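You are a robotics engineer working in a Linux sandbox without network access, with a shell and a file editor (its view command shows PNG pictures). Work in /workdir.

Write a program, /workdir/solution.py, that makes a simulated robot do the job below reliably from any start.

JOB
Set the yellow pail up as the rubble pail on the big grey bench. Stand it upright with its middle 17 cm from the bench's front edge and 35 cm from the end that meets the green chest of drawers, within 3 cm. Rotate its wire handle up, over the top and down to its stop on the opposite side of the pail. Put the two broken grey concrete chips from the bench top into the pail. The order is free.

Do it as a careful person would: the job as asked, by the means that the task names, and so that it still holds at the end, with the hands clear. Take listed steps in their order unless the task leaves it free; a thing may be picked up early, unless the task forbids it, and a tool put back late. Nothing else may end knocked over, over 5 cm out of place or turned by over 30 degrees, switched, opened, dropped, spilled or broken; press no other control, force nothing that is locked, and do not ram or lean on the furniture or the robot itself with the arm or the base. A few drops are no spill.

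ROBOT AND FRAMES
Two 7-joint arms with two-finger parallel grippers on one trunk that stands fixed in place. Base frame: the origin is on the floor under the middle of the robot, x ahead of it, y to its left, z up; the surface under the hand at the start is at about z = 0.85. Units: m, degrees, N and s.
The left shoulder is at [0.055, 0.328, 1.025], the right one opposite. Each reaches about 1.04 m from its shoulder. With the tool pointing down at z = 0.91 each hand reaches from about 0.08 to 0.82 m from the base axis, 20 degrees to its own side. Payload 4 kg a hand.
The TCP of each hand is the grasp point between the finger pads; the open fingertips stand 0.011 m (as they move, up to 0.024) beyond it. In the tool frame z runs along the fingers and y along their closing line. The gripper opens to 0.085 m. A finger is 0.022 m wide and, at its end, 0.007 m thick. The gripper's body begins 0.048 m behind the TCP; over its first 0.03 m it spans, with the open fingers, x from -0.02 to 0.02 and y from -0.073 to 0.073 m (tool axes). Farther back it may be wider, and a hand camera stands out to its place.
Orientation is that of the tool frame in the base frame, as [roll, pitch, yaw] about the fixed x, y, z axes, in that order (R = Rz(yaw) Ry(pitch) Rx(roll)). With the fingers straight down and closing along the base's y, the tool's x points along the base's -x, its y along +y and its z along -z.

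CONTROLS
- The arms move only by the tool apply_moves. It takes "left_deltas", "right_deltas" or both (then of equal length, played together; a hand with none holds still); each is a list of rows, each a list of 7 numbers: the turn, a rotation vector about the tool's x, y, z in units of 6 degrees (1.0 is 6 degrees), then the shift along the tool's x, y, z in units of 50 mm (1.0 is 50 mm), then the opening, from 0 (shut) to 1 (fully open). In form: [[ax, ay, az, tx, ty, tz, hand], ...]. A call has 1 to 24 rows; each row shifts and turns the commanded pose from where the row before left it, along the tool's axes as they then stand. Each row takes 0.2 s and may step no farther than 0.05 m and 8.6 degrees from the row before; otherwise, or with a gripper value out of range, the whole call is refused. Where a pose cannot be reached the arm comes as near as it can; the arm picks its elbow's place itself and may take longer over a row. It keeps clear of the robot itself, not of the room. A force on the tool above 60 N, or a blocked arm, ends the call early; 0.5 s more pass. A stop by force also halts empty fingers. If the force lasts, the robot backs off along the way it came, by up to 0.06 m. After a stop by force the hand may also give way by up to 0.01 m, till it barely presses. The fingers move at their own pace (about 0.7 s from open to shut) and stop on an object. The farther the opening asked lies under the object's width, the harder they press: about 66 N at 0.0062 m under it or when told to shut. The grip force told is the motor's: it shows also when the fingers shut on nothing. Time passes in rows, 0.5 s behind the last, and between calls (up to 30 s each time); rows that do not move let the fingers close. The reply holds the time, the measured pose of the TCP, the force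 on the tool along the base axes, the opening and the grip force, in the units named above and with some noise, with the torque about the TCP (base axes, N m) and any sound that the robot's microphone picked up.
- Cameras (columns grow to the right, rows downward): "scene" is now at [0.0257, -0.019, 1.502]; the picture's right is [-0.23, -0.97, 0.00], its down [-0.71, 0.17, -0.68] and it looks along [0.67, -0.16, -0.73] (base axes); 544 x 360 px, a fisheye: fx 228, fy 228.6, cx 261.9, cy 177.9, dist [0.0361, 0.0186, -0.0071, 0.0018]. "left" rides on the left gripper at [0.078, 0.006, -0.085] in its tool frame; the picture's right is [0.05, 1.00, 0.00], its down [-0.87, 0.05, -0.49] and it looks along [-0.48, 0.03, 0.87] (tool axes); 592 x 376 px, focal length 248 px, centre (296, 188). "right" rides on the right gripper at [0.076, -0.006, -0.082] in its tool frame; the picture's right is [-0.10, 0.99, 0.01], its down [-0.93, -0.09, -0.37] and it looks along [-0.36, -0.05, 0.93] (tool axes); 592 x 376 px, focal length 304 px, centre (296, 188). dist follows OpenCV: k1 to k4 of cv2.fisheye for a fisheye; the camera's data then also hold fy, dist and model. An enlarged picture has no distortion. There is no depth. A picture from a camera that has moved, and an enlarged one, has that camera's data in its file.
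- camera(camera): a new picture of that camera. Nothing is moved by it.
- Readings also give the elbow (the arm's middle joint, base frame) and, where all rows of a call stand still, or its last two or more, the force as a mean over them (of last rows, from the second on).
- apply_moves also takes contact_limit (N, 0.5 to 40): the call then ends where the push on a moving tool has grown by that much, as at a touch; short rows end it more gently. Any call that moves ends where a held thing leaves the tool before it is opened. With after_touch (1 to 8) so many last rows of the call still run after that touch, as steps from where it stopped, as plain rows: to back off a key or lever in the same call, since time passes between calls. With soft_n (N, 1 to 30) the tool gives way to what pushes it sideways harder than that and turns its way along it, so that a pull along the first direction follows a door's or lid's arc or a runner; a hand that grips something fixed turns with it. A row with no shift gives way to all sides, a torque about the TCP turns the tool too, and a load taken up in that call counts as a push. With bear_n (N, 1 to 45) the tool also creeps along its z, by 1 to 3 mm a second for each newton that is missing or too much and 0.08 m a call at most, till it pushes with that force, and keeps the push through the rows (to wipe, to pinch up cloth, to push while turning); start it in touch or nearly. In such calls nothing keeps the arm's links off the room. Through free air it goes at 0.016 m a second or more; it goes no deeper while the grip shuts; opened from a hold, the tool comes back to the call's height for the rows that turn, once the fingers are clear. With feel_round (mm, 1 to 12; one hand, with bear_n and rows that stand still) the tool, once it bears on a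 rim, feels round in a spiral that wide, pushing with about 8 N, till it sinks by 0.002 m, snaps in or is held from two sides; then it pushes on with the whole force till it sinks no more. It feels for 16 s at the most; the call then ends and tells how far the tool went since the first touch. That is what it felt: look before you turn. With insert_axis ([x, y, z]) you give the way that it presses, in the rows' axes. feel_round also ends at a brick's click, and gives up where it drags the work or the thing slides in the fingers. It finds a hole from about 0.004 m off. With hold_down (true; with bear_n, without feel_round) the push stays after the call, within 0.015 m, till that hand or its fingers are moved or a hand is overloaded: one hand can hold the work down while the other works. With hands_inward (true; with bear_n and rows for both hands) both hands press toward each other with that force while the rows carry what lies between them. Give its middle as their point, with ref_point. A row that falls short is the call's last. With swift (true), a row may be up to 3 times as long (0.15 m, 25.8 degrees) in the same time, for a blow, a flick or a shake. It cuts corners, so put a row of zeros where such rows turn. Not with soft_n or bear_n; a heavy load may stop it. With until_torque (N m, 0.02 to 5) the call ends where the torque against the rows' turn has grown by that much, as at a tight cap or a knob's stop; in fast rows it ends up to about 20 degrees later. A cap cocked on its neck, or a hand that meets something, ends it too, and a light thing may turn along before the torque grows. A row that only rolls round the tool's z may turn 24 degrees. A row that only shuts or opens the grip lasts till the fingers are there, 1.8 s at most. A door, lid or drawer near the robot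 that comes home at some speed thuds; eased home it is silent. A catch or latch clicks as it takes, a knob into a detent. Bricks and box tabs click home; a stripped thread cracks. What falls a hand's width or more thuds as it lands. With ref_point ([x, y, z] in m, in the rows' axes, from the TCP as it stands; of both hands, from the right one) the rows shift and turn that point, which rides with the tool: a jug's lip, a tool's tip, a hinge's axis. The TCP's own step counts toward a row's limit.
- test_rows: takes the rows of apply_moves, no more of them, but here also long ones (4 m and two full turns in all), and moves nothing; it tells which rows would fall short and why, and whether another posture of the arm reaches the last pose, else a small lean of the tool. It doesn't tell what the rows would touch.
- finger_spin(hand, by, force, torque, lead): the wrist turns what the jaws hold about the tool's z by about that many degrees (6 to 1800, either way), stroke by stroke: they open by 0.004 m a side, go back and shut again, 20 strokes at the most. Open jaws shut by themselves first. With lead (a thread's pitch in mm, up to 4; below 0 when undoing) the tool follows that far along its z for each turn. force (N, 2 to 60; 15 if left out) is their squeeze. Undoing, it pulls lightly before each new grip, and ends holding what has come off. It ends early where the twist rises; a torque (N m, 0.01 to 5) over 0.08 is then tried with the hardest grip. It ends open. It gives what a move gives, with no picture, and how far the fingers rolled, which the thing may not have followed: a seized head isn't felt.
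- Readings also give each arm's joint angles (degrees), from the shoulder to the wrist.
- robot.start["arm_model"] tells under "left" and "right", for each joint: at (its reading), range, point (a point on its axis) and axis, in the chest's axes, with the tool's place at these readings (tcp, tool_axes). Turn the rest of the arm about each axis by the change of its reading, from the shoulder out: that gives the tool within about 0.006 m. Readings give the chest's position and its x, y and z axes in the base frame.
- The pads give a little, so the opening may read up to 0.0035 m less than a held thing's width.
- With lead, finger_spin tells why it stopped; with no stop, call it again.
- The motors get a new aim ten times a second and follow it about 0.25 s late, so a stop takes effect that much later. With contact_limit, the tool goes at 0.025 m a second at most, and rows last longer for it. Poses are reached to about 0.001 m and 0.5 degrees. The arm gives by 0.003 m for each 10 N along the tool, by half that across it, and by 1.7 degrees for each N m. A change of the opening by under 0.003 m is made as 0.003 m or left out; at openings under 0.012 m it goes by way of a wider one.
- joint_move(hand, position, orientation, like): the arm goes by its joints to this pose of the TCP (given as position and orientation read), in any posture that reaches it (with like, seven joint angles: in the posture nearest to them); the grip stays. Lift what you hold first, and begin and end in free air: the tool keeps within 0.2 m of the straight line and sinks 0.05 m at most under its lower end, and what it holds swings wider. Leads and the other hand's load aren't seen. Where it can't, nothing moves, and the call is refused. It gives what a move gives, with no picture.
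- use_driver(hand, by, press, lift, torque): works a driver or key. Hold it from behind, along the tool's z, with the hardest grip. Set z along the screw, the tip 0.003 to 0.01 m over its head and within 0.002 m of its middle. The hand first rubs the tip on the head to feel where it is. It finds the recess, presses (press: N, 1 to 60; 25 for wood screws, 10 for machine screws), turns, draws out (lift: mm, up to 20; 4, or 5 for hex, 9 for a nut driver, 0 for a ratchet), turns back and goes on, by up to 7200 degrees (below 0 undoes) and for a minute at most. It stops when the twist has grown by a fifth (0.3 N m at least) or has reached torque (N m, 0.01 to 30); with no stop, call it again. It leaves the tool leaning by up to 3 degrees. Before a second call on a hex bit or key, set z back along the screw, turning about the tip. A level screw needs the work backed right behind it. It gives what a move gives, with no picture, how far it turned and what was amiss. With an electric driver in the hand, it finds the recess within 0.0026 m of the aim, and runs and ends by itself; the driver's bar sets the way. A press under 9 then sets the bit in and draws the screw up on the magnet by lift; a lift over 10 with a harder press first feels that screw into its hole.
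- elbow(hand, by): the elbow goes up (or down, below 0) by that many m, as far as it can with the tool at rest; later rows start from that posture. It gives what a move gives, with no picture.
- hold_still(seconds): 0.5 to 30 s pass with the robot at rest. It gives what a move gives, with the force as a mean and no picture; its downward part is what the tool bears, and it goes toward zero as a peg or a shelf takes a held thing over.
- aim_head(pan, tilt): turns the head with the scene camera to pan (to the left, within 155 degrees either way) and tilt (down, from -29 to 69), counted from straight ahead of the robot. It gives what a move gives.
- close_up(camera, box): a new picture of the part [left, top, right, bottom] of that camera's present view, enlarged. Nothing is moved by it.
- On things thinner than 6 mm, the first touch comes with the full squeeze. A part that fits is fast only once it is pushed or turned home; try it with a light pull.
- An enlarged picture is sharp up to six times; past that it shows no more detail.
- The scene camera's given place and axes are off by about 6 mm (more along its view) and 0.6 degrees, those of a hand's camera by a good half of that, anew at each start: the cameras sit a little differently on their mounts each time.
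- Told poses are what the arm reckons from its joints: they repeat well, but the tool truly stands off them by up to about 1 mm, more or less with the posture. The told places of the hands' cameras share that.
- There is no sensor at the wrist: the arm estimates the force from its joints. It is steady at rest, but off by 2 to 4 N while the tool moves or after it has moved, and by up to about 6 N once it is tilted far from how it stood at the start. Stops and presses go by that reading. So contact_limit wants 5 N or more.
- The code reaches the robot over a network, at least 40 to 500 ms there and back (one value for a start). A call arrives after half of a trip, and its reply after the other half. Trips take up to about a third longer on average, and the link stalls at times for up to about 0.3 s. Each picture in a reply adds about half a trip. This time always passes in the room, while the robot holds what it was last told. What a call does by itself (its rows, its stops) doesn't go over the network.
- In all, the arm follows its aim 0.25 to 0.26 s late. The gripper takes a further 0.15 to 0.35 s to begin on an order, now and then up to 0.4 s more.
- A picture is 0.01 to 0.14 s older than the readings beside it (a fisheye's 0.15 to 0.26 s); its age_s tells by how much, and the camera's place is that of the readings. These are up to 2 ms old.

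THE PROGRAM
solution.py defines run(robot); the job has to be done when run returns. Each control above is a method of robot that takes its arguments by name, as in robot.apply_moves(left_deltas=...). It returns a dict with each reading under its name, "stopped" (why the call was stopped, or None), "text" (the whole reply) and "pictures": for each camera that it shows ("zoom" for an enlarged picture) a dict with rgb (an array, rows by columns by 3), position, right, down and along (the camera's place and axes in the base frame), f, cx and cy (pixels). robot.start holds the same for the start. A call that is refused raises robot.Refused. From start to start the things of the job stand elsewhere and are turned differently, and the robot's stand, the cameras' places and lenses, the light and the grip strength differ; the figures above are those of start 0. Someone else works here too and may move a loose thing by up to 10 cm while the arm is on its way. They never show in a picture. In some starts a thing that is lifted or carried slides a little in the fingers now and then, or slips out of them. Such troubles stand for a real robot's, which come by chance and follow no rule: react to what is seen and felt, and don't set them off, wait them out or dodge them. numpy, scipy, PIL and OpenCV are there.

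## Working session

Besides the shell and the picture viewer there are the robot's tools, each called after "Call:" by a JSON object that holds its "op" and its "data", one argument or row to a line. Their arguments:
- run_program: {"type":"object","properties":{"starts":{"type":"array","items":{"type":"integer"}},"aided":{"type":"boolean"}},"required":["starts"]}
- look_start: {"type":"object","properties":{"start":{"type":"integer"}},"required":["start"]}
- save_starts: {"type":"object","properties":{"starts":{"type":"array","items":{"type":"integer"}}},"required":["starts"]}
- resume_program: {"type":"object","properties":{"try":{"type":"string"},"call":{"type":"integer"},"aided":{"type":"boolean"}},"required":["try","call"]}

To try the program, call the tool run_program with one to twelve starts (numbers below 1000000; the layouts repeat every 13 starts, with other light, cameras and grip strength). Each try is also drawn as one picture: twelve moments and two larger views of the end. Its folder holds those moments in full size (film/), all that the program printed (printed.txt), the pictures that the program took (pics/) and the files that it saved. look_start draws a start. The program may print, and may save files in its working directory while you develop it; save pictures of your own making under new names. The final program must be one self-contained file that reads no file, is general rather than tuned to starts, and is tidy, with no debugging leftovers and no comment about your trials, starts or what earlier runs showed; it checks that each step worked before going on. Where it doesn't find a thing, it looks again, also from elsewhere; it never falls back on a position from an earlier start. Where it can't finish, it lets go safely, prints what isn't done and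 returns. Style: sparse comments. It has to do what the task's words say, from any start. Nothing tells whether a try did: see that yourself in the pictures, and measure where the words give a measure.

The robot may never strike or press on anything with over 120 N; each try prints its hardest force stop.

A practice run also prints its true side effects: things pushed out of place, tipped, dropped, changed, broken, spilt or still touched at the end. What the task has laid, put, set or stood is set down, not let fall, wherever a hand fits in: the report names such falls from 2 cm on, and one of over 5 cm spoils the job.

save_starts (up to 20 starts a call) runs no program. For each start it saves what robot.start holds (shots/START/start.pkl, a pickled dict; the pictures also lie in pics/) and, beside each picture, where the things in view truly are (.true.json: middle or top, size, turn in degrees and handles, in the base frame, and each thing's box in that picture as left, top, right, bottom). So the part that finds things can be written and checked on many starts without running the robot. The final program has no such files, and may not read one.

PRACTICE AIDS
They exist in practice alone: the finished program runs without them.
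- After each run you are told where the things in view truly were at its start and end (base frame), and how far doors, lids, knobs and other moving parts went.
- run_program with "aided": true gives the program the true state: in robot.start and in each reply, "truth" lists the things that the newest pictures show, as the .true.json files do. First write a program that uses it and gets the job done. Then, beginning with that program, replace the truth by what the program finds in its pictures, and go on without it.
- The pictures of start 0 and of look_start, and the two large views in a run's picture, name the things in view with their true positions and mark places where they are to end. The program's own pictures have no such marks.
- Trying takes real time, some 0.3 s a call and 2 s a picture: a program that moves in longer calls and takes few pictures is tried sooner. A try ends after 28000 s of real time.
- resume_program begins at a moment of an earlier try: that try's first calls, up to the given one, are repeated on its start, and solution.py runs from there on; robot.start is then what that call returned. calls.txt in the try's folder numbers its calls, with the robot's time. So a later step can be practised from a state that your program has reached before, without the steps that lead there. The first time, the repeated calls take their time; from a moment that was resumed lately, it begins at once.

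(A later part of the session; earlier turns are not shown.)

```bash
cd /workdir && cat build.sh && ls && ls runs | tail -30
```

```text
#!/bin/sh
# ./build.sh [spy]
cd /workdir/dev && cat core.py pail.py bench.py chips.py plan.py job.py ${1:+spy.py} $2 > ../solution.py && python3 -m py_compile ../solution.py && wc -l ../solution.py
__pycache__
bite.py
build.sh
dev
lg.sh
lst.py
mont.py
pics
runs
shots
sm.py
solution.py
start0
tl.py
v
013_start1
013_start2
013_start4
013_start8
014_start2
015_start2
016_start2
017_start2
018_start2
019_start107
019_start110
019_start111
019_start112
019_start113
019_start114
019_start115
019_start116
020_start114
021_start117
021_start118
021_start119
021_start121
021_start122
021_start124
021_start125
022_start133
022_start138
022_start140
022_start141
022_start146
```

```bash
cd /workdir && cat dev/core.py dev/bench.py
```

```text
"""Sets the yellow pail in its place, puts the two concrete chips into it and lays its handle over."""
from contextlib import contextmanager, suppress
from copy import copy
from dataclasses import dataclass, replace
from itertools import product, repeat
from operator import itemgetter

import cv2
import numpy as np
from scipy import ndimage
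from scipy.optimize import least_squares
from scipy.spatial.transform import Rotation

UP = np.array([0.0, 0.0, 1.0])
FROM_FRONT, FROM_END = 0.17, 0.35  # the pail's place on the bench
JAW, ROUND_CHIP, ROUND_RIM, ROUND_GRIP, LOOSE, PINCH = 0.085, 0.062, 0.06, 0.038, 0.028, 0.014  # openings
CHIP = 0.024  # a chip's height
LOW_LIFT, HIGH_LIFT = 0.016, 0.07
SWING_EASE = 3  # degrees that the joints should have to spare for the handle

first = itemgetter(0)


class Trouble(Exception):
    """A step did not work out."""


def require(condition, otherwise):
    if not condition:
        raise Trouble(otherwise)


# ---------------------------------------------------------------- geometry

def unit(v):
    return v / np.linalg.norm(v, axis=-1, keepdims=True)


def heading(deg):
    a = np.radians(deg)
    return np.stack([np.cos(a), np.sin(a), np.zeros_like(a)], -1)


def bearing(v):
    return np.degrees(np.arctan2(v[..., 1], v[..., 0]))


def span(v):
    return np.hypot(v[..., 0], v[..., 1])


def count_near(place, others):
    return sum(span(place - other) < 0.03 for other in others)


def wrap(deg):
    return (deg + 180.0) % 360.0 - 180.0


def at_height(p, z):
    return np.array([p[0], p[1], z])


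def turn(axis, deg):
    return cv2.Rodrigues(unit(np.asarray(axis, float)) * np.radians(deg))[0]


def tool_axes(spin, toward=0.0, tilt=0.0):
    """Fingers down with the camera on the side `spin`, then tipped toward a bearing."""
    x = heading(spin)
    down = np.array([[x[0], x[1], 0], [x[1], -x[0], 0], [0, 0, -1.0]])
    return turn(heading(toward - 90), tilt) @ down


def between(a, b, step, degrees=7.0):
    rot = Rotation.from_matrix(a[1].T @ b[1]).as_rotvec()
    n = int(np.ceil(max(np.linalg.norm(b[0] - a[0]) / step, np.degrees(np.linalg.norm(rot)) / degrees, 1)))
    return [(a[0] + (b[0] - a[0]) * k / n, a[1] @ cv2.Rodrigues(rot * k / n)[0]) for k in range(1, n + 1)]


def densely(way, step, degrees=7.0):
    return way[:1] + [pose for a, b in zip(way, way[1:]) for pose in between(a, b, step, degrees)]


def shifted(pose, by):
    return pose[0] + by, pose[1]


def fingertip(opening):
    """How far the fingers reach beyond the TCP; they swing on links."""
    return np.sqrt(0.057 ** 2 - (opening / 2 - 0.005) ** 2) - 0.032


class View:
    """A picture with its camera's model."""

    def __init__(self, picture, camera):
        self.camera = camera
        self.rgb = np.ascontiguousarray(picture["rgb"], np.uint8)
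        self.eye = np.array(picture["position"], float)
        self.axes = np.array([picture["right"], picture["down"], picture["along"]], float)
        self.focal = np.array([picture["f"], picture.get("fy", picture["f"])], float)
        self.middle = np.array([picture["cx"], picture["cy"]]) - 0.5
        self.fisheye = picture.get("model") == "fisheye"
        if self.fisheye:
            self.angles = np.linspace(0, 1.7, 400)
            self.radii = self.angles * np.polyval([*picture["dist"][::-1], 1], self.angles ** 2)

    def pixels(self, points):
        c = (points - self.eye) @ self.axes.T
        if self.fisheye:
            r = np.maximum(span(c), 1e-9)
            scale = np.interp(np.arctan2(r, c[..., 2]), self.angles, self.radii) / r
        else:
            scale = 1 / np.maximum(c[..., 2], 1e-4)
        return c[..., :2] * scale[..., None] * self.focal + self.middle

    def rays(self, pixels):
        xy = (pixels - self.middle) / self.focal
        z = np.ones(xy.shape[:-1])
        if self.fisheye:
            r = np.maximum(span(xy), 1e-9)
            z = r / np.tan(np.interp(r, self.radii, self.angles))
        return unit(np.concatenate([xy, z[..., None]], -1) @ self.axes)

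    def on_level(self, pixels, z):
        d = self.rays(pixels)
        return self.eye + d * ((z - self.eye[2]) / np.minimum(d[..., 2:], -1e-3))

    def covered(self, points):
        """The pixels within the outline of the points."""
        outline = cv2.convexHull(np.clip(self.pixels(points), -2e4, 2e4).astype(np.int32))
        return cv2.fillConvexPoly(np.zeros(self.rgb.shape[:2], np.uint8), outline, 1) > 0

    def sample(self, image, points, outside=0):
        """The image's values at a 2-D array of points."""
        uv = np.clip(self.pixels(points), -9, 9999).astype(np.float32)
        return cv2.remap(image, uv, None, cv2.INTER_LINEAR, borderValue=(outside,) * 3)


def enlarged(robot, view, target, radius):
    middle = view.pixels(target)
    half = view.focal[0] * np.arctan2(radius, np.linalg.norm(target - view.eye))
    box = np.clip([middle - half, middle + half], 0, view.rgb.shape[1::-1]).round().astype(int)
    return View(robot.close_up(camera=view.camera, box=box.ravel().tolist())["pictures"]["zoom"], view.camera)


# ---------------------------------------------------------------- arms and head

class Arm:
    def __init__(self, robot, state, name):
        self.robot, self.state, self.name = robot, state, name
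        self.side = 1 if name == "left" else -1
        model = state["arm_model"][name]
        joints = np.array(model["point"] + [model["tcp"]]) + state["chest position"]
        self.shoulder = at_height(joints[0], joints[1, 2])
        self.links = [np.linalg.norm(joints[b] - joints[a]) for a, b in ((1, 3), (3, 5), (5, 7))]
        self.rest = self.shoulder + 0.39 * heading(87 * self.side) + 0.2 * UP, tool_axes(87 * self.side, 87 * self.side, 5)
        self.opening = JAW

    @property
    def pose(self):
        axes = Rotation.from_euler("xyz", self.state[self.name + "_orientation"], degrees=True).as_matrix()
        return np.array(self.state[self.name + "_position"], float), axes

    @property
    def width(self):
        return self.state[self.name + "_width"]

    @property
    def holding(self):
        return self.opening == 0 and self.width > 0.015

    @property
    def parked(self):
        return np.linalg.norm(self.pose[0] - self.rest[0]) < 0.02

    @property
    def swivel(self):
        return self.state[self.name + "_joint angles"][2]

    def joints(self, poses):
        """Elbow-up joint angles for the poses: swing, shoulder, elbow and the three of the wrist."""
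        upper, fore, hand = self.links
        axes = np.array([pose[1] for pose in poses])
        wrist = np.array([pose[0] for pose in poses]) - hand * axes[:, :, 2] - self.shoulder
        swing = np.arctan2(wrist[:, 1], wrist[:, 0])
        elbow = np.arccos(np.clip(((wrist ** 2).sum(1) - upper ** 2 - fore ** 2) / (2 * upper * fore), -1, 1))
        lift = np.arctan2(span(wrist), wrist[:, 2]) - np.arctan2(fore * np.sin(elbow), upper + fore * np.cos(elbow))
        m = Rotation.from_euler("ZY", np.c_[swing, lift + elbow]).inv().as_matrix() @ axes
        return np.degrees(np.c_[swing, lift, elbow, np.arctan2(m[:, 1, 2], m[:, 0, 2]),
                                np.arccos(np.clip(m[:, 2, 2], -1, 1)), np.arctan2(-m[:, 2, 1], m[:, 2, 0])])

    def pose_of(self, q):
        upper = turn(UP, q[0]) @ turn([0, 1, 0], q[1])
        fore = upper @ turn([0, 1, 0], q[2])
        hand = fore @ turn(UP, q[3]) @ turn([0, 1, 0], q[4]) @ turn(UP, q[5] + 180)
        return self.shoulder + np.c_[upper[:, 2], fore[:, 2], hand[:, 2]] @ self.links, hand

    def ease(self, poses):
        """For each pose, the degrees to spare at its tightest joint."""
        swing, lift, elbow, roll, bend, spin = self.joints(poses).T
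        swing = swing * self.side
        return np.min([(150 - swing) / 2, swing + 75, (lift + 45) / 2, (elbow - 18) / 1.5, 143 - elbow,
                       (130 - abs(roll)) / 2, 116 - bend, bend - 12, (168 - abs(spin)) / 2.5], 0)

    def easiest(self, poses, enough=9):
        """The first pose that is well within reach, or else the best."""
        return poses[np.minimum(self.ease(poses), enough).argmax()]

    def descent(self, pose, height):
        """A way from that height down to the pose, about along the fingers, leaning where the reach requires it."""
        end, axes = pose
        back = -at_height(axes[:, 2], -max(0.9, abs(axes[2, 2]), 2.2 * span(axes[:, 2])))
        across = heading(bearing(end - self.shoulder) - 90)
        leans = [turn(across, lean) @ axes for lean in range(0, 41, 4)]
        line = [end + back * rise / back[2] for rise in np.linspace(height - end[2], 0.035, 4)]
        return [self.easiest([(p, lean) for lean in leans], 4) for p in line[:3]] + [(line[3], axes), pose]

    def balls(self, poses, opening):
        """Middles and radii of balls that enclose the hand and the forearm at each pose."""
        half = opening / 2
        finger = (half + 0.002, fingertip(opening) - 0.008, 0.012), (half + 0.008, -0.025, 0.018), (0.05, -0.07, 0.025)
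        hand = np.array([(0, side * y, z, r) for y, z, r in finger for side in (1, -1)]
                        + [(0.075, 0, -0.095, 0.033), (0.07, 0, -0.13, 0.038), (-0.01, 0, -0.12, 0.048)]
                        + [(0, 0, z, 0.047) for z in np.arange(-0.16, -0.32, -0.03)])
        middles = np.array([p + hand[:, :3] @ axes.T for p, axes in poses])
        swing, lift, elbow = self.joints(poses)[:, :3].T
        slope = np.radians(lift + elbow)[:, None]
        forearm = np.sin(slope) * heading(swing) + np.cos(slope) * UP
        back = np.arange(0.04, 0.3, 0.04)
        return (np.concatenate([middles, middles[:, -1:] - forearm[:, None] * back[:, None]], 1),
                np.r_[hand[:, 3], np.full(len(back), 0.045)])

    def rows(self, poses, openings):
        p, axes = self.pose
        rows = []
        for (q, new), opening in zip(poses, openings):
            rot = np.degrees(Rotation.from_matrix(axes.T @ new).as_rotvec())
            rows.append(np.r_[rot / 6, axes.T @ (q - p) / 0.05, opening / JAW].tolist())
            p, axes = q, new
        return {self.name + "_deltas": rows}

    def move(self, way, step=0.03, degrees=7.0, **options):
        """Goes through the poses; false if it was stopped or fell short."""
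        poses = densely([self.pose] + way, step, degrees)
        for k in range(1, len(poses), 24):
            part = poses[k:k + 24]
            self.state.update(self.robot.apply_moves(**self.rows(part, repeat(self.opening)), **options))
            if self.state["stopped"] or len(between(self.pose, part[-1], 0.012, 1.5 if k + 24 < len(poses) else 4)) > 1:
                return False
        return True

    def withdraw(self, way, step=0.03):
        """Back to the beginning of a way, from wherever on it the hand is."""
        poses = densely(way, step)
        here = np.argmin([np.linalg.norm(p - self.pose[0]) for p, _ in poses])
        return self.move(poses[max(here - 1, 0)::-1], 1.5 * step, 8)

    def rise(self, height):
        """Up out of whatever is round the hand; a slip may stop it on the way."""
        for _ in range(3):
            if self.pose[0][2] < height - 0.02:
                self.move(self.descent(self.pose, height)[-2::-1], 0.012)

    @contextmanager
    def reaching(self, way):
        """Brings the hand to the beginning of a way, and back there afterward whatever happens."""
        self.travel(way[0])
        if abs(self.swivel) > 25:
            self.state.update(self.robot.elbow(hand=self.name, by=0.2))
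        try:
            yield
        finally:
            self.withdraw(way)
            self.rise(way[0][0][2])

    def touch(self, pose):
        """Creeps toward the pose; true if it met something."""
        self.move([pose], 0.002, contact_limit=6)
        return bool(self.state["stopped"])

    def set_down(self, pose):
        """Lowers the chip in the hand till it lands, and lets it go. An early touch is tried once more."""
        for _ in range(2):
            if self.holding and self.pose[0][2] > pose[0][2] + 0.008:
                self.touch(shifted(pose, -0.012 * UP))
        require(self.holding, "the chip slipped out")
        self.move([shifted(self.pose, 0.001 * UP)])
        self.grip(self.width + 0.008, self.width + 0.022)

    def grip(self, *openings):
        rows = [[0.0] * 6 + [float(min(w / JAW, 1))] for w in openings + openings[-1:]]
        self.opening = min(openings[-1], JAW)
        self.state.update(self.robot.apply_moves(**{self.name + "_deltas": rows}))
        return self.width

    def swing_to(self, pose):
        swing, lift, elbow, roll, bend, spin = self.joints([pose])[0].tolist()
        s = self.side
        self.state.update(self.robot.joint_move(
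            hand=self.name, position=pose[0].tolist(), like=[-s * swing, lift, 0, elbow, s * roll, bend, s * spin],
            orientation=Rotation.from_matrix(pose[1]).as_euler("xyz", degrees=True).tolist()))

    def travel(self, pose):
        """Through free air, by even joint motion, never under the lower of the two ends."""
        a, b = self.joints([self.pose, pose])
        floor = min(self.pose[0][2], pose[0][2])
        way = [self.pose_of(q) for q in np.linspace(a, b, int(abs(b - a).max() / 12) + 2)[1:-1]]
        if not self.move([(at_height(p, max(p[2], floor)), axes) for p, axes in way] + [pose], 0.035, 6.5):
            require(not self.state["stopped"], f"the {self.name} arm was stopped on its way")
            self.swing_to(pose)

    def look(self):
        return View(self.robot.camera(camera=self.name)["pictures"][self.name], self.name)

    def viewpoint(self, target, height, spin=0.0, slant=0):
        """A pose at that height from which the camera sees the target clear of the fingers, as steeply as it can."""
        out = bearing(target - self.shoulder)
        poses = []
        for tilt in range(slant, 55, 5):
            gaze = tool_axes(out + spin, out, tilt)
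            axes = gaze @ turn([0, 1, 0], 18)
            near = target - axes @ [0.077, 0, -0.083]
            poses.append((near + gaze[:, 2] * (height - near[2]) / gaze[2, 2], axes))
        return self.easiest(poses)


class Head:
    def __init__(self, robot, state):
        self.robot = robot
        self.view = View(state["pictures"]["scene"], "scene")

    def aim(self, target):
        d = target - self.view.eye
        self.robot.aim_head(pan=float(np.clip(bearing(d), -150, 150)),
                            tilt=float(np.clip(np.degrees(np.arctan2(-d[2], span(d))), 0, 68)))
        self.robot.hold_still(seconds=0.5)

    def look(self, target):
        self.aim(target)
        return View(self.robot.camera(camera="scene")["pictures"]["scene"], "scene")

    def close_up(self, target, radius):
        self.aim(target)
        ahead = self.view.eye + self.view.axes[2] * np.linalg.norm(target - self.view.eye)
        return enlarged(self.robot, self.view, ahead, radius)

# ---------------------------------------------------------------- seeing the bench

@dataclass
class Bench:
    corner: np.ndarray  # on the top, where the front edge meets the chest of drawers
    inward: float  # bearing from the front edge to the back

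    def point(self, along, deep):
        return (self.corner + np.multiply.outer(along, heading(self.inward - 90))
                + np.multiply.outer(deep, heading(self.inward)))

    def local(self, p):
        return (p - self.corner) @ heading(self.inward - 90), (p - self.corner) @ heading(self.inward)

    def holds(self, p, margin=0.0):
        along, deep = self.local(p)
        return (along > margin) & (along < 1.8 - margin) & (deep > margin) & (deep < 0.72 - margin)


def find_bench(views, pail_foot):
    """The corner where a long dark-to-grey edge meets a green-to-grey one at a right angle."""
    cell = 0.004
    steps = np.arange(-1.5, 1.5, cell)
    n = len(steps)
    origin = pail_foot[2] * UP
    grid = Bench(origin, 0.0).point(*np.meshgrid(steps, steps))
    weights = [np.maximum(unit(grid - v.eye) @ v.axes[2], 0.05)[..., None] ** 12 for v in views]
    plan = sum(w * v.sample(v.rgb, grid) for v, w in zip(views, weights)) / sum(weights)
    r, g, b = cv2.split(np.log(plan + 10).astype(np.float32))
    layers = cv2.merge([(r + g + b) / 3, g - 0.65 * r - 0.35 * b])

    def best_corner(inward):
        turned = cv2.warpAffine(layers, cv2.getRotationMatrix2D((n / 2, n / 2), inward, 1), (n, n))
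        light, green = cv2.blur(turned[..., 0], (3, 1)), cv2.blur(turned[..., 1], (3, 5))
        front = np.tanh(np.maximum(np.roll(light, -1, 0) - np.roll(light, 1, 0), 0) / 0.4)
        seam = sum(np.clip(np.roll(green, k, 1) - np.roll(green, -k, 1), 0, top) / top
                   for k, top in ((2, 0.15), (8, 0.07))) / 2
        score = cv2.blur(front, (280, 1), anchor=(0, 0)) * cv2.blur(seam, (1, 130), anchor=(0, 0))
        along, deep = Bench(origin, inward).local(pail_foot)
        score *= np.outer((steps > max(deep - 0.7, 0.1)) & (steps < deep), steps < along)
        row, col = np.unravel_index(score.argmax(), score.shape)
        return score[row, col], inward, steps[col], steps[row]

    rough = max(best_corner(float(a)) for a in range(-90, 91, 2))[1]
    score, inward, along, deep = max(best_corner(rough + a) for a in np.arange(-2, 2.1, 0.25))
    return Bench(Bench(origin, inward).point(along, deep), inward) if score > 0.06 else None
```

```bash
cd /workdir && cat dev/job.py
```

```text
# ---------------------------------------------------------------- the job

class Job:
    def __init__(self, robot):
        state = dict(robot.start)
        self.robot = robot
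        self.arms = [Arm(robot, state, name) for name in ("left", "right")]
        self.head = Head(robot, state)
        self.sight = Sight()
        self.calibrated = set()
        self.pail = self.bench = self.aim = self.side = self.first_side = self.way_back = None
        self.inside, self.not_chips, self.cramped, self.failed_grasps = [], [], [], []
        self.surveyed = False
        self.vain_searches = 0
        self.deeper = 0.0

    @property
    def height(self):
        """The level at which a hand passes over the pail."""
        return self.sight.level + Pail.HEIGHT * self.sight.size + 0.07

    @property
    def goal(self):
        return self.bench.point(FROM_END, FROM_FRONT)

    @property
    def placed(self):
        return span(self.pail.foot - self.goal) < 0.02

    @property
    def laid_over(self):
        return self.side not in (None, self.first_side)

    def unfold(self):
        """From any posture to elbows up and hands out at the sides."""
        for arm in self.arms:
            place, axes = arm.pose
            arm.move([(at_height(place, max(place[2], arm.rest[0][2])), axes)])
            with suppress(self.robot.Refused):
                arm.swing_to(arm.rest)

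    def use(self, chosen=None):
        """Parks every arm but this one."""
        for arm in self.arms:
            if arm is not chosen and not arm.parked:
                arm.travel(arm.rest)
                if abs(arm.swivel) > 25:
                    arm.swing_to(arm.rest)
        return chosen

    def nearest(self, place):
        return min(self.arms, key=lambda arm: span(place - arm.shoulder))

    # ------------------------------------------------------------ looking

    def look_round(self):
        """After a search in vain the hands go elsewhere and look too."""
        self.use()
        views = []
        if self.vain_searches % 3:
            for arm in self.arms:
                ahead = arm.shoulder + 0.6 * heading(25.0 * arm.side * (self.vain_searches % 3 - 1))
                arm.travel(arm.viewpoint(at_height(ahead, self.sight.level), self.height + 0.12, 0, 20))
                views.append(arm.look())
        return views + [self.head.look(at_height(0.7 * heading(pan), self.sight.level)) for pan in (-50, 0, 50)]

    def found(self, thing, name):
        self.vain_searches += thing is None
        require(thing, f"{name} is not to be seen")
        return thing

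    def patch_by_head(self, place):
        return Patch(self.sight.true(self.head.close_up(place, 0.22)), self.bench, self.pail)

    def patch_by_hand(self, arm, place, spin=0.0):
        self.use(arm).travel(arm.viewpoint(place, self.height + 0.01, spin))
        return Patch(self.sight.true(enlarged(self.robot, arm.look(), place, 0.135)), self.bench, self.pail)

    def inspect(self):
        """Measures the pail, and sees what lies in it and on which side its handle is."""
        guess = self.pail or self.found(spot_pail(self.look_round(), self.sight.level, self.sight.size), "the pail")
        arm = self.use(self.nearest(guess.foot))
        arm.opening = JAW
        views = []
        for spin in (0,) if arm in self.calibrated else (-75 * arm.side, 75 * arm.side):
            arm.travel(arm.viewpoint(guess.mouth, guess.mouth[2] + 0.2, spin, 10))
            views.append(arm.look())
        self.use()
        views.append(self.head.close_up(guess.middle, 0.26))
        self.calibrated.discard(arm)
        self.pail = self.sight.measure(views, guess)
        self.found(self.pail, "the pail's outline")
        self.inside = chips_inside(self.sight.true(views[0]), self.pail)
        self.side = handle_side(self.sight.true(views[-1]), self.pail)
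        require(self.side is not None, "the handle is not seen on either stop")
        self.calibrated.add(arm)
        if self.first_side is None:
            self.first_side = self.side

    def pail_still(self):
        seen = self.sight.measure([self.head.close_up(self.pail.middle, 0.26)], self.pail)
        if seen and span(seen.foot - self.pail.foot) > 0.005:
            self.inside = [place + seen.foot - self.pail.foot for place in self.inside]
            self.pail = seen
            return False
        return True

    def survey(self):
        """Finds the bench's edges by eye and its height by touch."""
        views = [view for view in self.look_round() if view.camera == "scene"]

        def bench():
            return self.found(find_bench([self.sight.true(view) for view in views], self.pail.foot), "the bench's end")

        self.bench = bench()
        self.sight.learn_level(self.feel_level())
        self.pail = Pail(at_height(self.pail.foot, self.sight.level), self.sight.size, self.pail.spout)
        self.bench = bench()
        self.surveyed = True

    def free_spot(self, offsets):
        """A bare place on the bench, so far along it from the goal; the first offsets are preferred."""
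        spots = [self.bench.point(FROM_END + along, FROM_FRONT) for along in offsets]
        patch = self.patch_by_head(spots[0])
        taken = np.vstack([patch.obstacles(), self.pail.foot] + [chip.middle for chip in patch.chips()])
        return max(spots, key=lambda p: min(span(taken - p).min(), span(self.pail.foot - p) - 0.2, 0.08))

    def feel_level(self):
        self.use()
        spot = self.free_spot((0, 0.06, -0.06, 0.15, -0.15, 0.27, -0.27))
        arm = self.nearest(spot)
        arm.opening = 0.02
        way = arm.descent((spot + fingertip(arm.opening) * UP, tool_axes(bearing(spot - arm.shoulder))), self.height)
        with arm.reaching(way):
            require(arm.move(way[1:-1], 0.015, contact_limit=9), "something is in the way to the bench top")
            touched = arm.touch(shifted(way[-1], -0.025 * UP))
            felt = arm.pose[0][2] - fingertip(arm.opening)
        require(touched and abs(felt - spot[2]) < 0.02, "the bench top was not felt where it is seen")
        return felt

    # ------------------------------------------------------------ the chips

    def chips_in_sight(self, thorough):
        """The chips on the bench, likeliest first; if need be the hands' cameras help to look."""
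        wanted, limit, chips = 2 - len(self.inside), 30 if thorough else 16, []

        def note(patch):
            seen = [replace(c, doubt=c.doubt + 9 * count_near(c.middle, self.not_chips)) for c in patch.chips()]
            seen = sorted((c for c in chips + seen if c.doubt < limit), key=lambda c: c.doubt)
            chips[:] = [c for k, c in enumerate(seen) if not count_near(c.middle, [o.middle for o in seen[:k]])]
            return sum(c.doubt < 14 for c in chips) >= wanted

        self.use()
        places = [self.bench.point(along, deep) for deep in (0.2, 0.45) for along in (0.7, 0.3, 1.1)]
        if not any(note(self.patch_by_head(place)) for place in places) and thorough:
            for deep, along in product((0.36, 0.12, 0.55), np.arange(0.15, 1.4, 0.22)):
                place = self.bench.point(along, deep)
                arm = self.nearest(place)
                if span(place - arm.shoulder) < 0.95 and note(self.patch_by_hand(arm, place)):
                    break
        return chips[:wanted]

    def fetch_one(self, chips):
        """Puts a chip into the pail, or else down where the other arm can take it over; false if none can be tried.

        A chip that is hard to get at waits till the pail is in its place, unless it lies there."""
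        into_pail = {arm: way_into_pail(arm, self.pail, self.height, self.inside)[0] for arm in self.arms}

        def options(chips, patch=None):
            for chip, arm in product(chips, self.arms):
                due = self.placed or span(chip.middle - self.goal) < 0.2
                if due or (into_pail[arm] < np.inf and not count_near(chip.middle, self.cramped)):
                    cost, way = way_to_chip(arm, chip, self.pail, self.height, patch, self.failed_grasps)
                    if way and (due or cost < 8):
                        yield cost + min(into_pail[arm], 6), chip, arm, way

        rough = min(options(chips), key=first, default=None)
        if not rough:
            return False
        _, guess, arm, _ = rough
        chip, patch = self.look_closely(arm, guess)
        best = min(options([chip], patch), key=first, default=None)
        if not best:
            self.cramped.append(guess.middle)
            return True
        _, _, arm, way = best
        self.pick(self.use(arm), way)
        if into_pail[arm] < np.inf:
            self.put_in(arm)
        else:
            spot = self.free_spot((0.3, 0.35, 0.26, 0.4, 0.45)) + fingertip(0.03) * UP
            self.put_down(arm, arm.descent((spot, tool_axes(bearing(spot - arm.shoulder))), self.height))
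        return True

    def look_closely(self, arm, guess):
        patch = self.patch_by_hand(arm, guess.middle, (0, 40, -40)[count_near(guess.middle, self.not_chips) % 3])
        seen = [(chip.doubt + min(span(chip.middle - guess.middle) / 0.006, 9), chip) for chip in patch.chips()]
        doubt, chip = min(seen, key=first, default=(np.inf, None))
        if doubt > 24:
            self.not_chips.append(guess.middle)
            raise Trouble("a closer look showed no chip")
        return chip, patch

    def pick(self, arm, way):
        self.way_back = way
        arm.opening = ROUND_CHIP
        with arm.reaching(way):
            require(self.pail_still(), "the pail has moved")
            self.failed_grasps.append(way[-1])
            require(arm.move(way[1:], 0.015, contact_limit=7), "the hand met something near the chip")
            if not 0.015 < arm.grip(0) < 0.052:
                arm.grip(ROUND_CHIP)
                raise Trouble("the fingers missed the chip")
        require(arm.holding, "the chip slipped out")
        self.failed_grasps.pop()

    def put_in(self, arm):
        for _ in range(3):
            way = way_into_pail(arm, self.pail, self.height, self.inside)[1]
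            require(way, "the pail has moved out of reach")
            with arm.reaching(way):
                require(arm.holding, "the chip slipped out")
                if self.pail_still() and arm.move(way[1:-1], 0.015, contact_limit=9):
                    arm.set_down(way[-1])
                    return
        raise Trouble("the hand met something on its way into the pail")

    def put_down(self, arm, way):
        with arm.reaching(way):
            arm.move(way[1:-1], 0.015, contact_limit=9)
            arm.set_down(way[-1])

    def empty_hands(self):
        for arm in self.arms:
            if arm.holding:
                self.put_down(arm, self.way_back)

    # ------------------------------------------------------------ the pail and its handle

    def choose_place(self, chips):
        """The freest point close by the goal, and how high the pail has to be lifted to get there."""
        start = self.pail.foot
        if span(start - self.goal) < 0.25:
            return self.goal if self.aim is None else self.aim, LOW_LIFT
        self.use()
        things = np.vstack([self.patch_by_head(place).obstacles() for place in (self.goal, (start + self.goal) / 2)])
        things = np.vstack([things[span(things - start) > 0.2]] + [chip.middle for chip in chips])

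        def room(place):
            return span(things - place).min(initial=1) - 0.385 * self.pail.size

        places = [self.goal + shift * heading(a) for shift in (0, 0.004, 0.008, 0.012) for a in range(0, 360, 20)]
        place = max(places, key=lambda p: min(room(p), 0.012))
        clear = all(room(p) > 0.015 for p in np.linspace(start, place, 20)[:-5])
        return place, LOW_LIFT if clear else HIGH_LIFT

    def bring_pail(self, chips):
        """Takes the pail to its place, turned so that its handle can be laid over.

        If the arms couldn't do that there, the pail is at first only turned."""
        self.aim, lift = self.choose_place(chips)
        place, spouts = self.aim, [self.pail.spout]
        if not self.laid_over:
            there, here = (best_spout(self.arms, self.pail, p) for p in (self.goal, self.pail.foot))
            if there[0] < min(SWING_EASE, here[0]):
                there, place, lift = here, self.pail.foot, LOW_LIFT
            spouts = [there[1], there[1] + 180]
        self.not_chips.clear()
        self.carry(*best_carry(self.arms, self.pail, self.side, place, spouts), lift)

    def carry(self, arm, carried, lift):
        grasp = carried[0]
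        way = self.use(arm).descent(grasp, self.height)
        arm.opening = ROUND_RIM
        arm.travel(way[0])
        require(self.pail_still(), "the pail has moved")
        try:
            require(arm.move(way[1:], 0.01, contact_limit=7), "the hand met something near the rim")
            require(self.pail_still(), "the pail has moved")
            require(0.003 < arm.grip(0.04, 0.025, 0.015, 0) < 0.018, "the fingers missed the pail's rim")
            moved = (arm.move([shifted(grasp, lift * UP)], 0.004)
                     and arm.move([shifted(pose, lift * UP) for pose in carried[1:]], 0.025, 5))
            place, axes = arm.pose
            self.pail.foot = at_height(place + axes @ grasp[1].T @ (self.pail.foot - grasp[0]), self.sight.level)
            arm.touch((at_height(place, grasp[0][2] - 0.001), axes))
            require(moved, "the pail did not come all the way")
        finally:
            arm.grip(*np.linspace(arm.width, ROUND_RIM, 9)[1:])
            arm.rise(self.height)

    def lay_over(self, swing):
        arm = self.use(swing.arm)
        way = swing.approach(swing.FIRST)
        arm.opening = ROUND_GRIP
        arm.travel(way[0])
        try:
            for pose in way:
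                require(arm.move([pose], 0.01, contact_limit=8), "the hand met something near the handle")
                require(self.pail_still(), "the pail has moved")
            self.raise_handle(arm, swing)
            require(arm.move(swing.arc(95, 162), 0.02), "the handle did not come all the way")
            arm.move(swing.arc(162, swing.LAST), 0.01, contact_limit=9)
        finally:
            if arm.opening < ROUND_GRIP:
                arm.grip(LOOSE, ROUND_GRIP)
                way = swing.approach(swing.angle_reached())
            arm.withdraw(way, 0.008)

    def raise_handle(self, arm, swing):
        firm = arm.grip(LOOSE, PINCH)
        if firm < Pail.GRIP * self.pail.size - 0.001:
            self.deeper = min(self.deeper + 0.002, 0.004)
            raise Trouble("the fingers did not get far enough round the handle's grip")
        past_rim = swing.arc(swing.FIRST, 18)
        free = arm.move(past_rim, 0.01, contact_limit=9)
        if not free or tipped(self.sight.true(arm.look()), self.pail, bearing(swing.out)):
            arm.withdraw(past_rim, 0.004)
            self.deeper -= 0.0025
            raise Trouble("the handle did not come past the rim")
        require(arm.move(swing.arc(23, 90), 0.02), "the handle did not come up")
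        for _ in range(2):
            if arm.width < firm - 0.0005:  # the round grip has crept toward the fingertips
                arm.grip(LOOSE)
                swing.bite += 0.0015
                arm.move([swing.pose(90)])
                arm.grip(PINCH)

    # ------------------------------------------------------------ the order of things

    def advance(self):
        """Sees how things stand and does the next step; true when none is left."""
        self.empty_hands()
        self.inspect()
        if not self.surveyed:
            self.survey()
        if not self.left_to_do():
            return True
        chips = self.chips_in_sight(self.placed and self.laid_over) if len(self.inside) < 2 else []
        if chips and self.fetch_one(chips):
            return False
        require(not (self.placed and self.laid_over), "a chip is not to be found within reach")
        swing = best_swing(self.arms, self.pail, self.side, self.deeper)
        if self.laid_over or swing.ease() < 1:
            self.bring_pail(chips)
        elif self.placed or best_spout(self.arms, self.pail, self.goal)[0] < SWING_EASE:
            self.lay_over(swing)
        else:
            self.bring_pail(chips)
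        return False

    def left_to_do(self):
        steps = {"standing the pail in its place": self.pail and self.surveyed and self.placed,
                 "laying the handle over": self.laid_over,
                 "putting both chips into the pail": len(self.inside) >= 2}
        return [step for step, done in steps.items() if not done]


def run(robot):
    def attempt(step):
        try:
            return step()
        except (Trouble, robot.Refused) as trouble:
            print("Trouble:", trouble)
            return False

    job = Job(robot)
    job.unfold()
    if any(attempt(job.advance) for _ in range(24)):
        print("The pail stands in its place, with its handle laid over and both chips in it.")
        return
    attempt(job.empty_hands)
    attempt(job.use)
    print("Not done:", "; ".join(job.left_to_do()) or "the last check")
```

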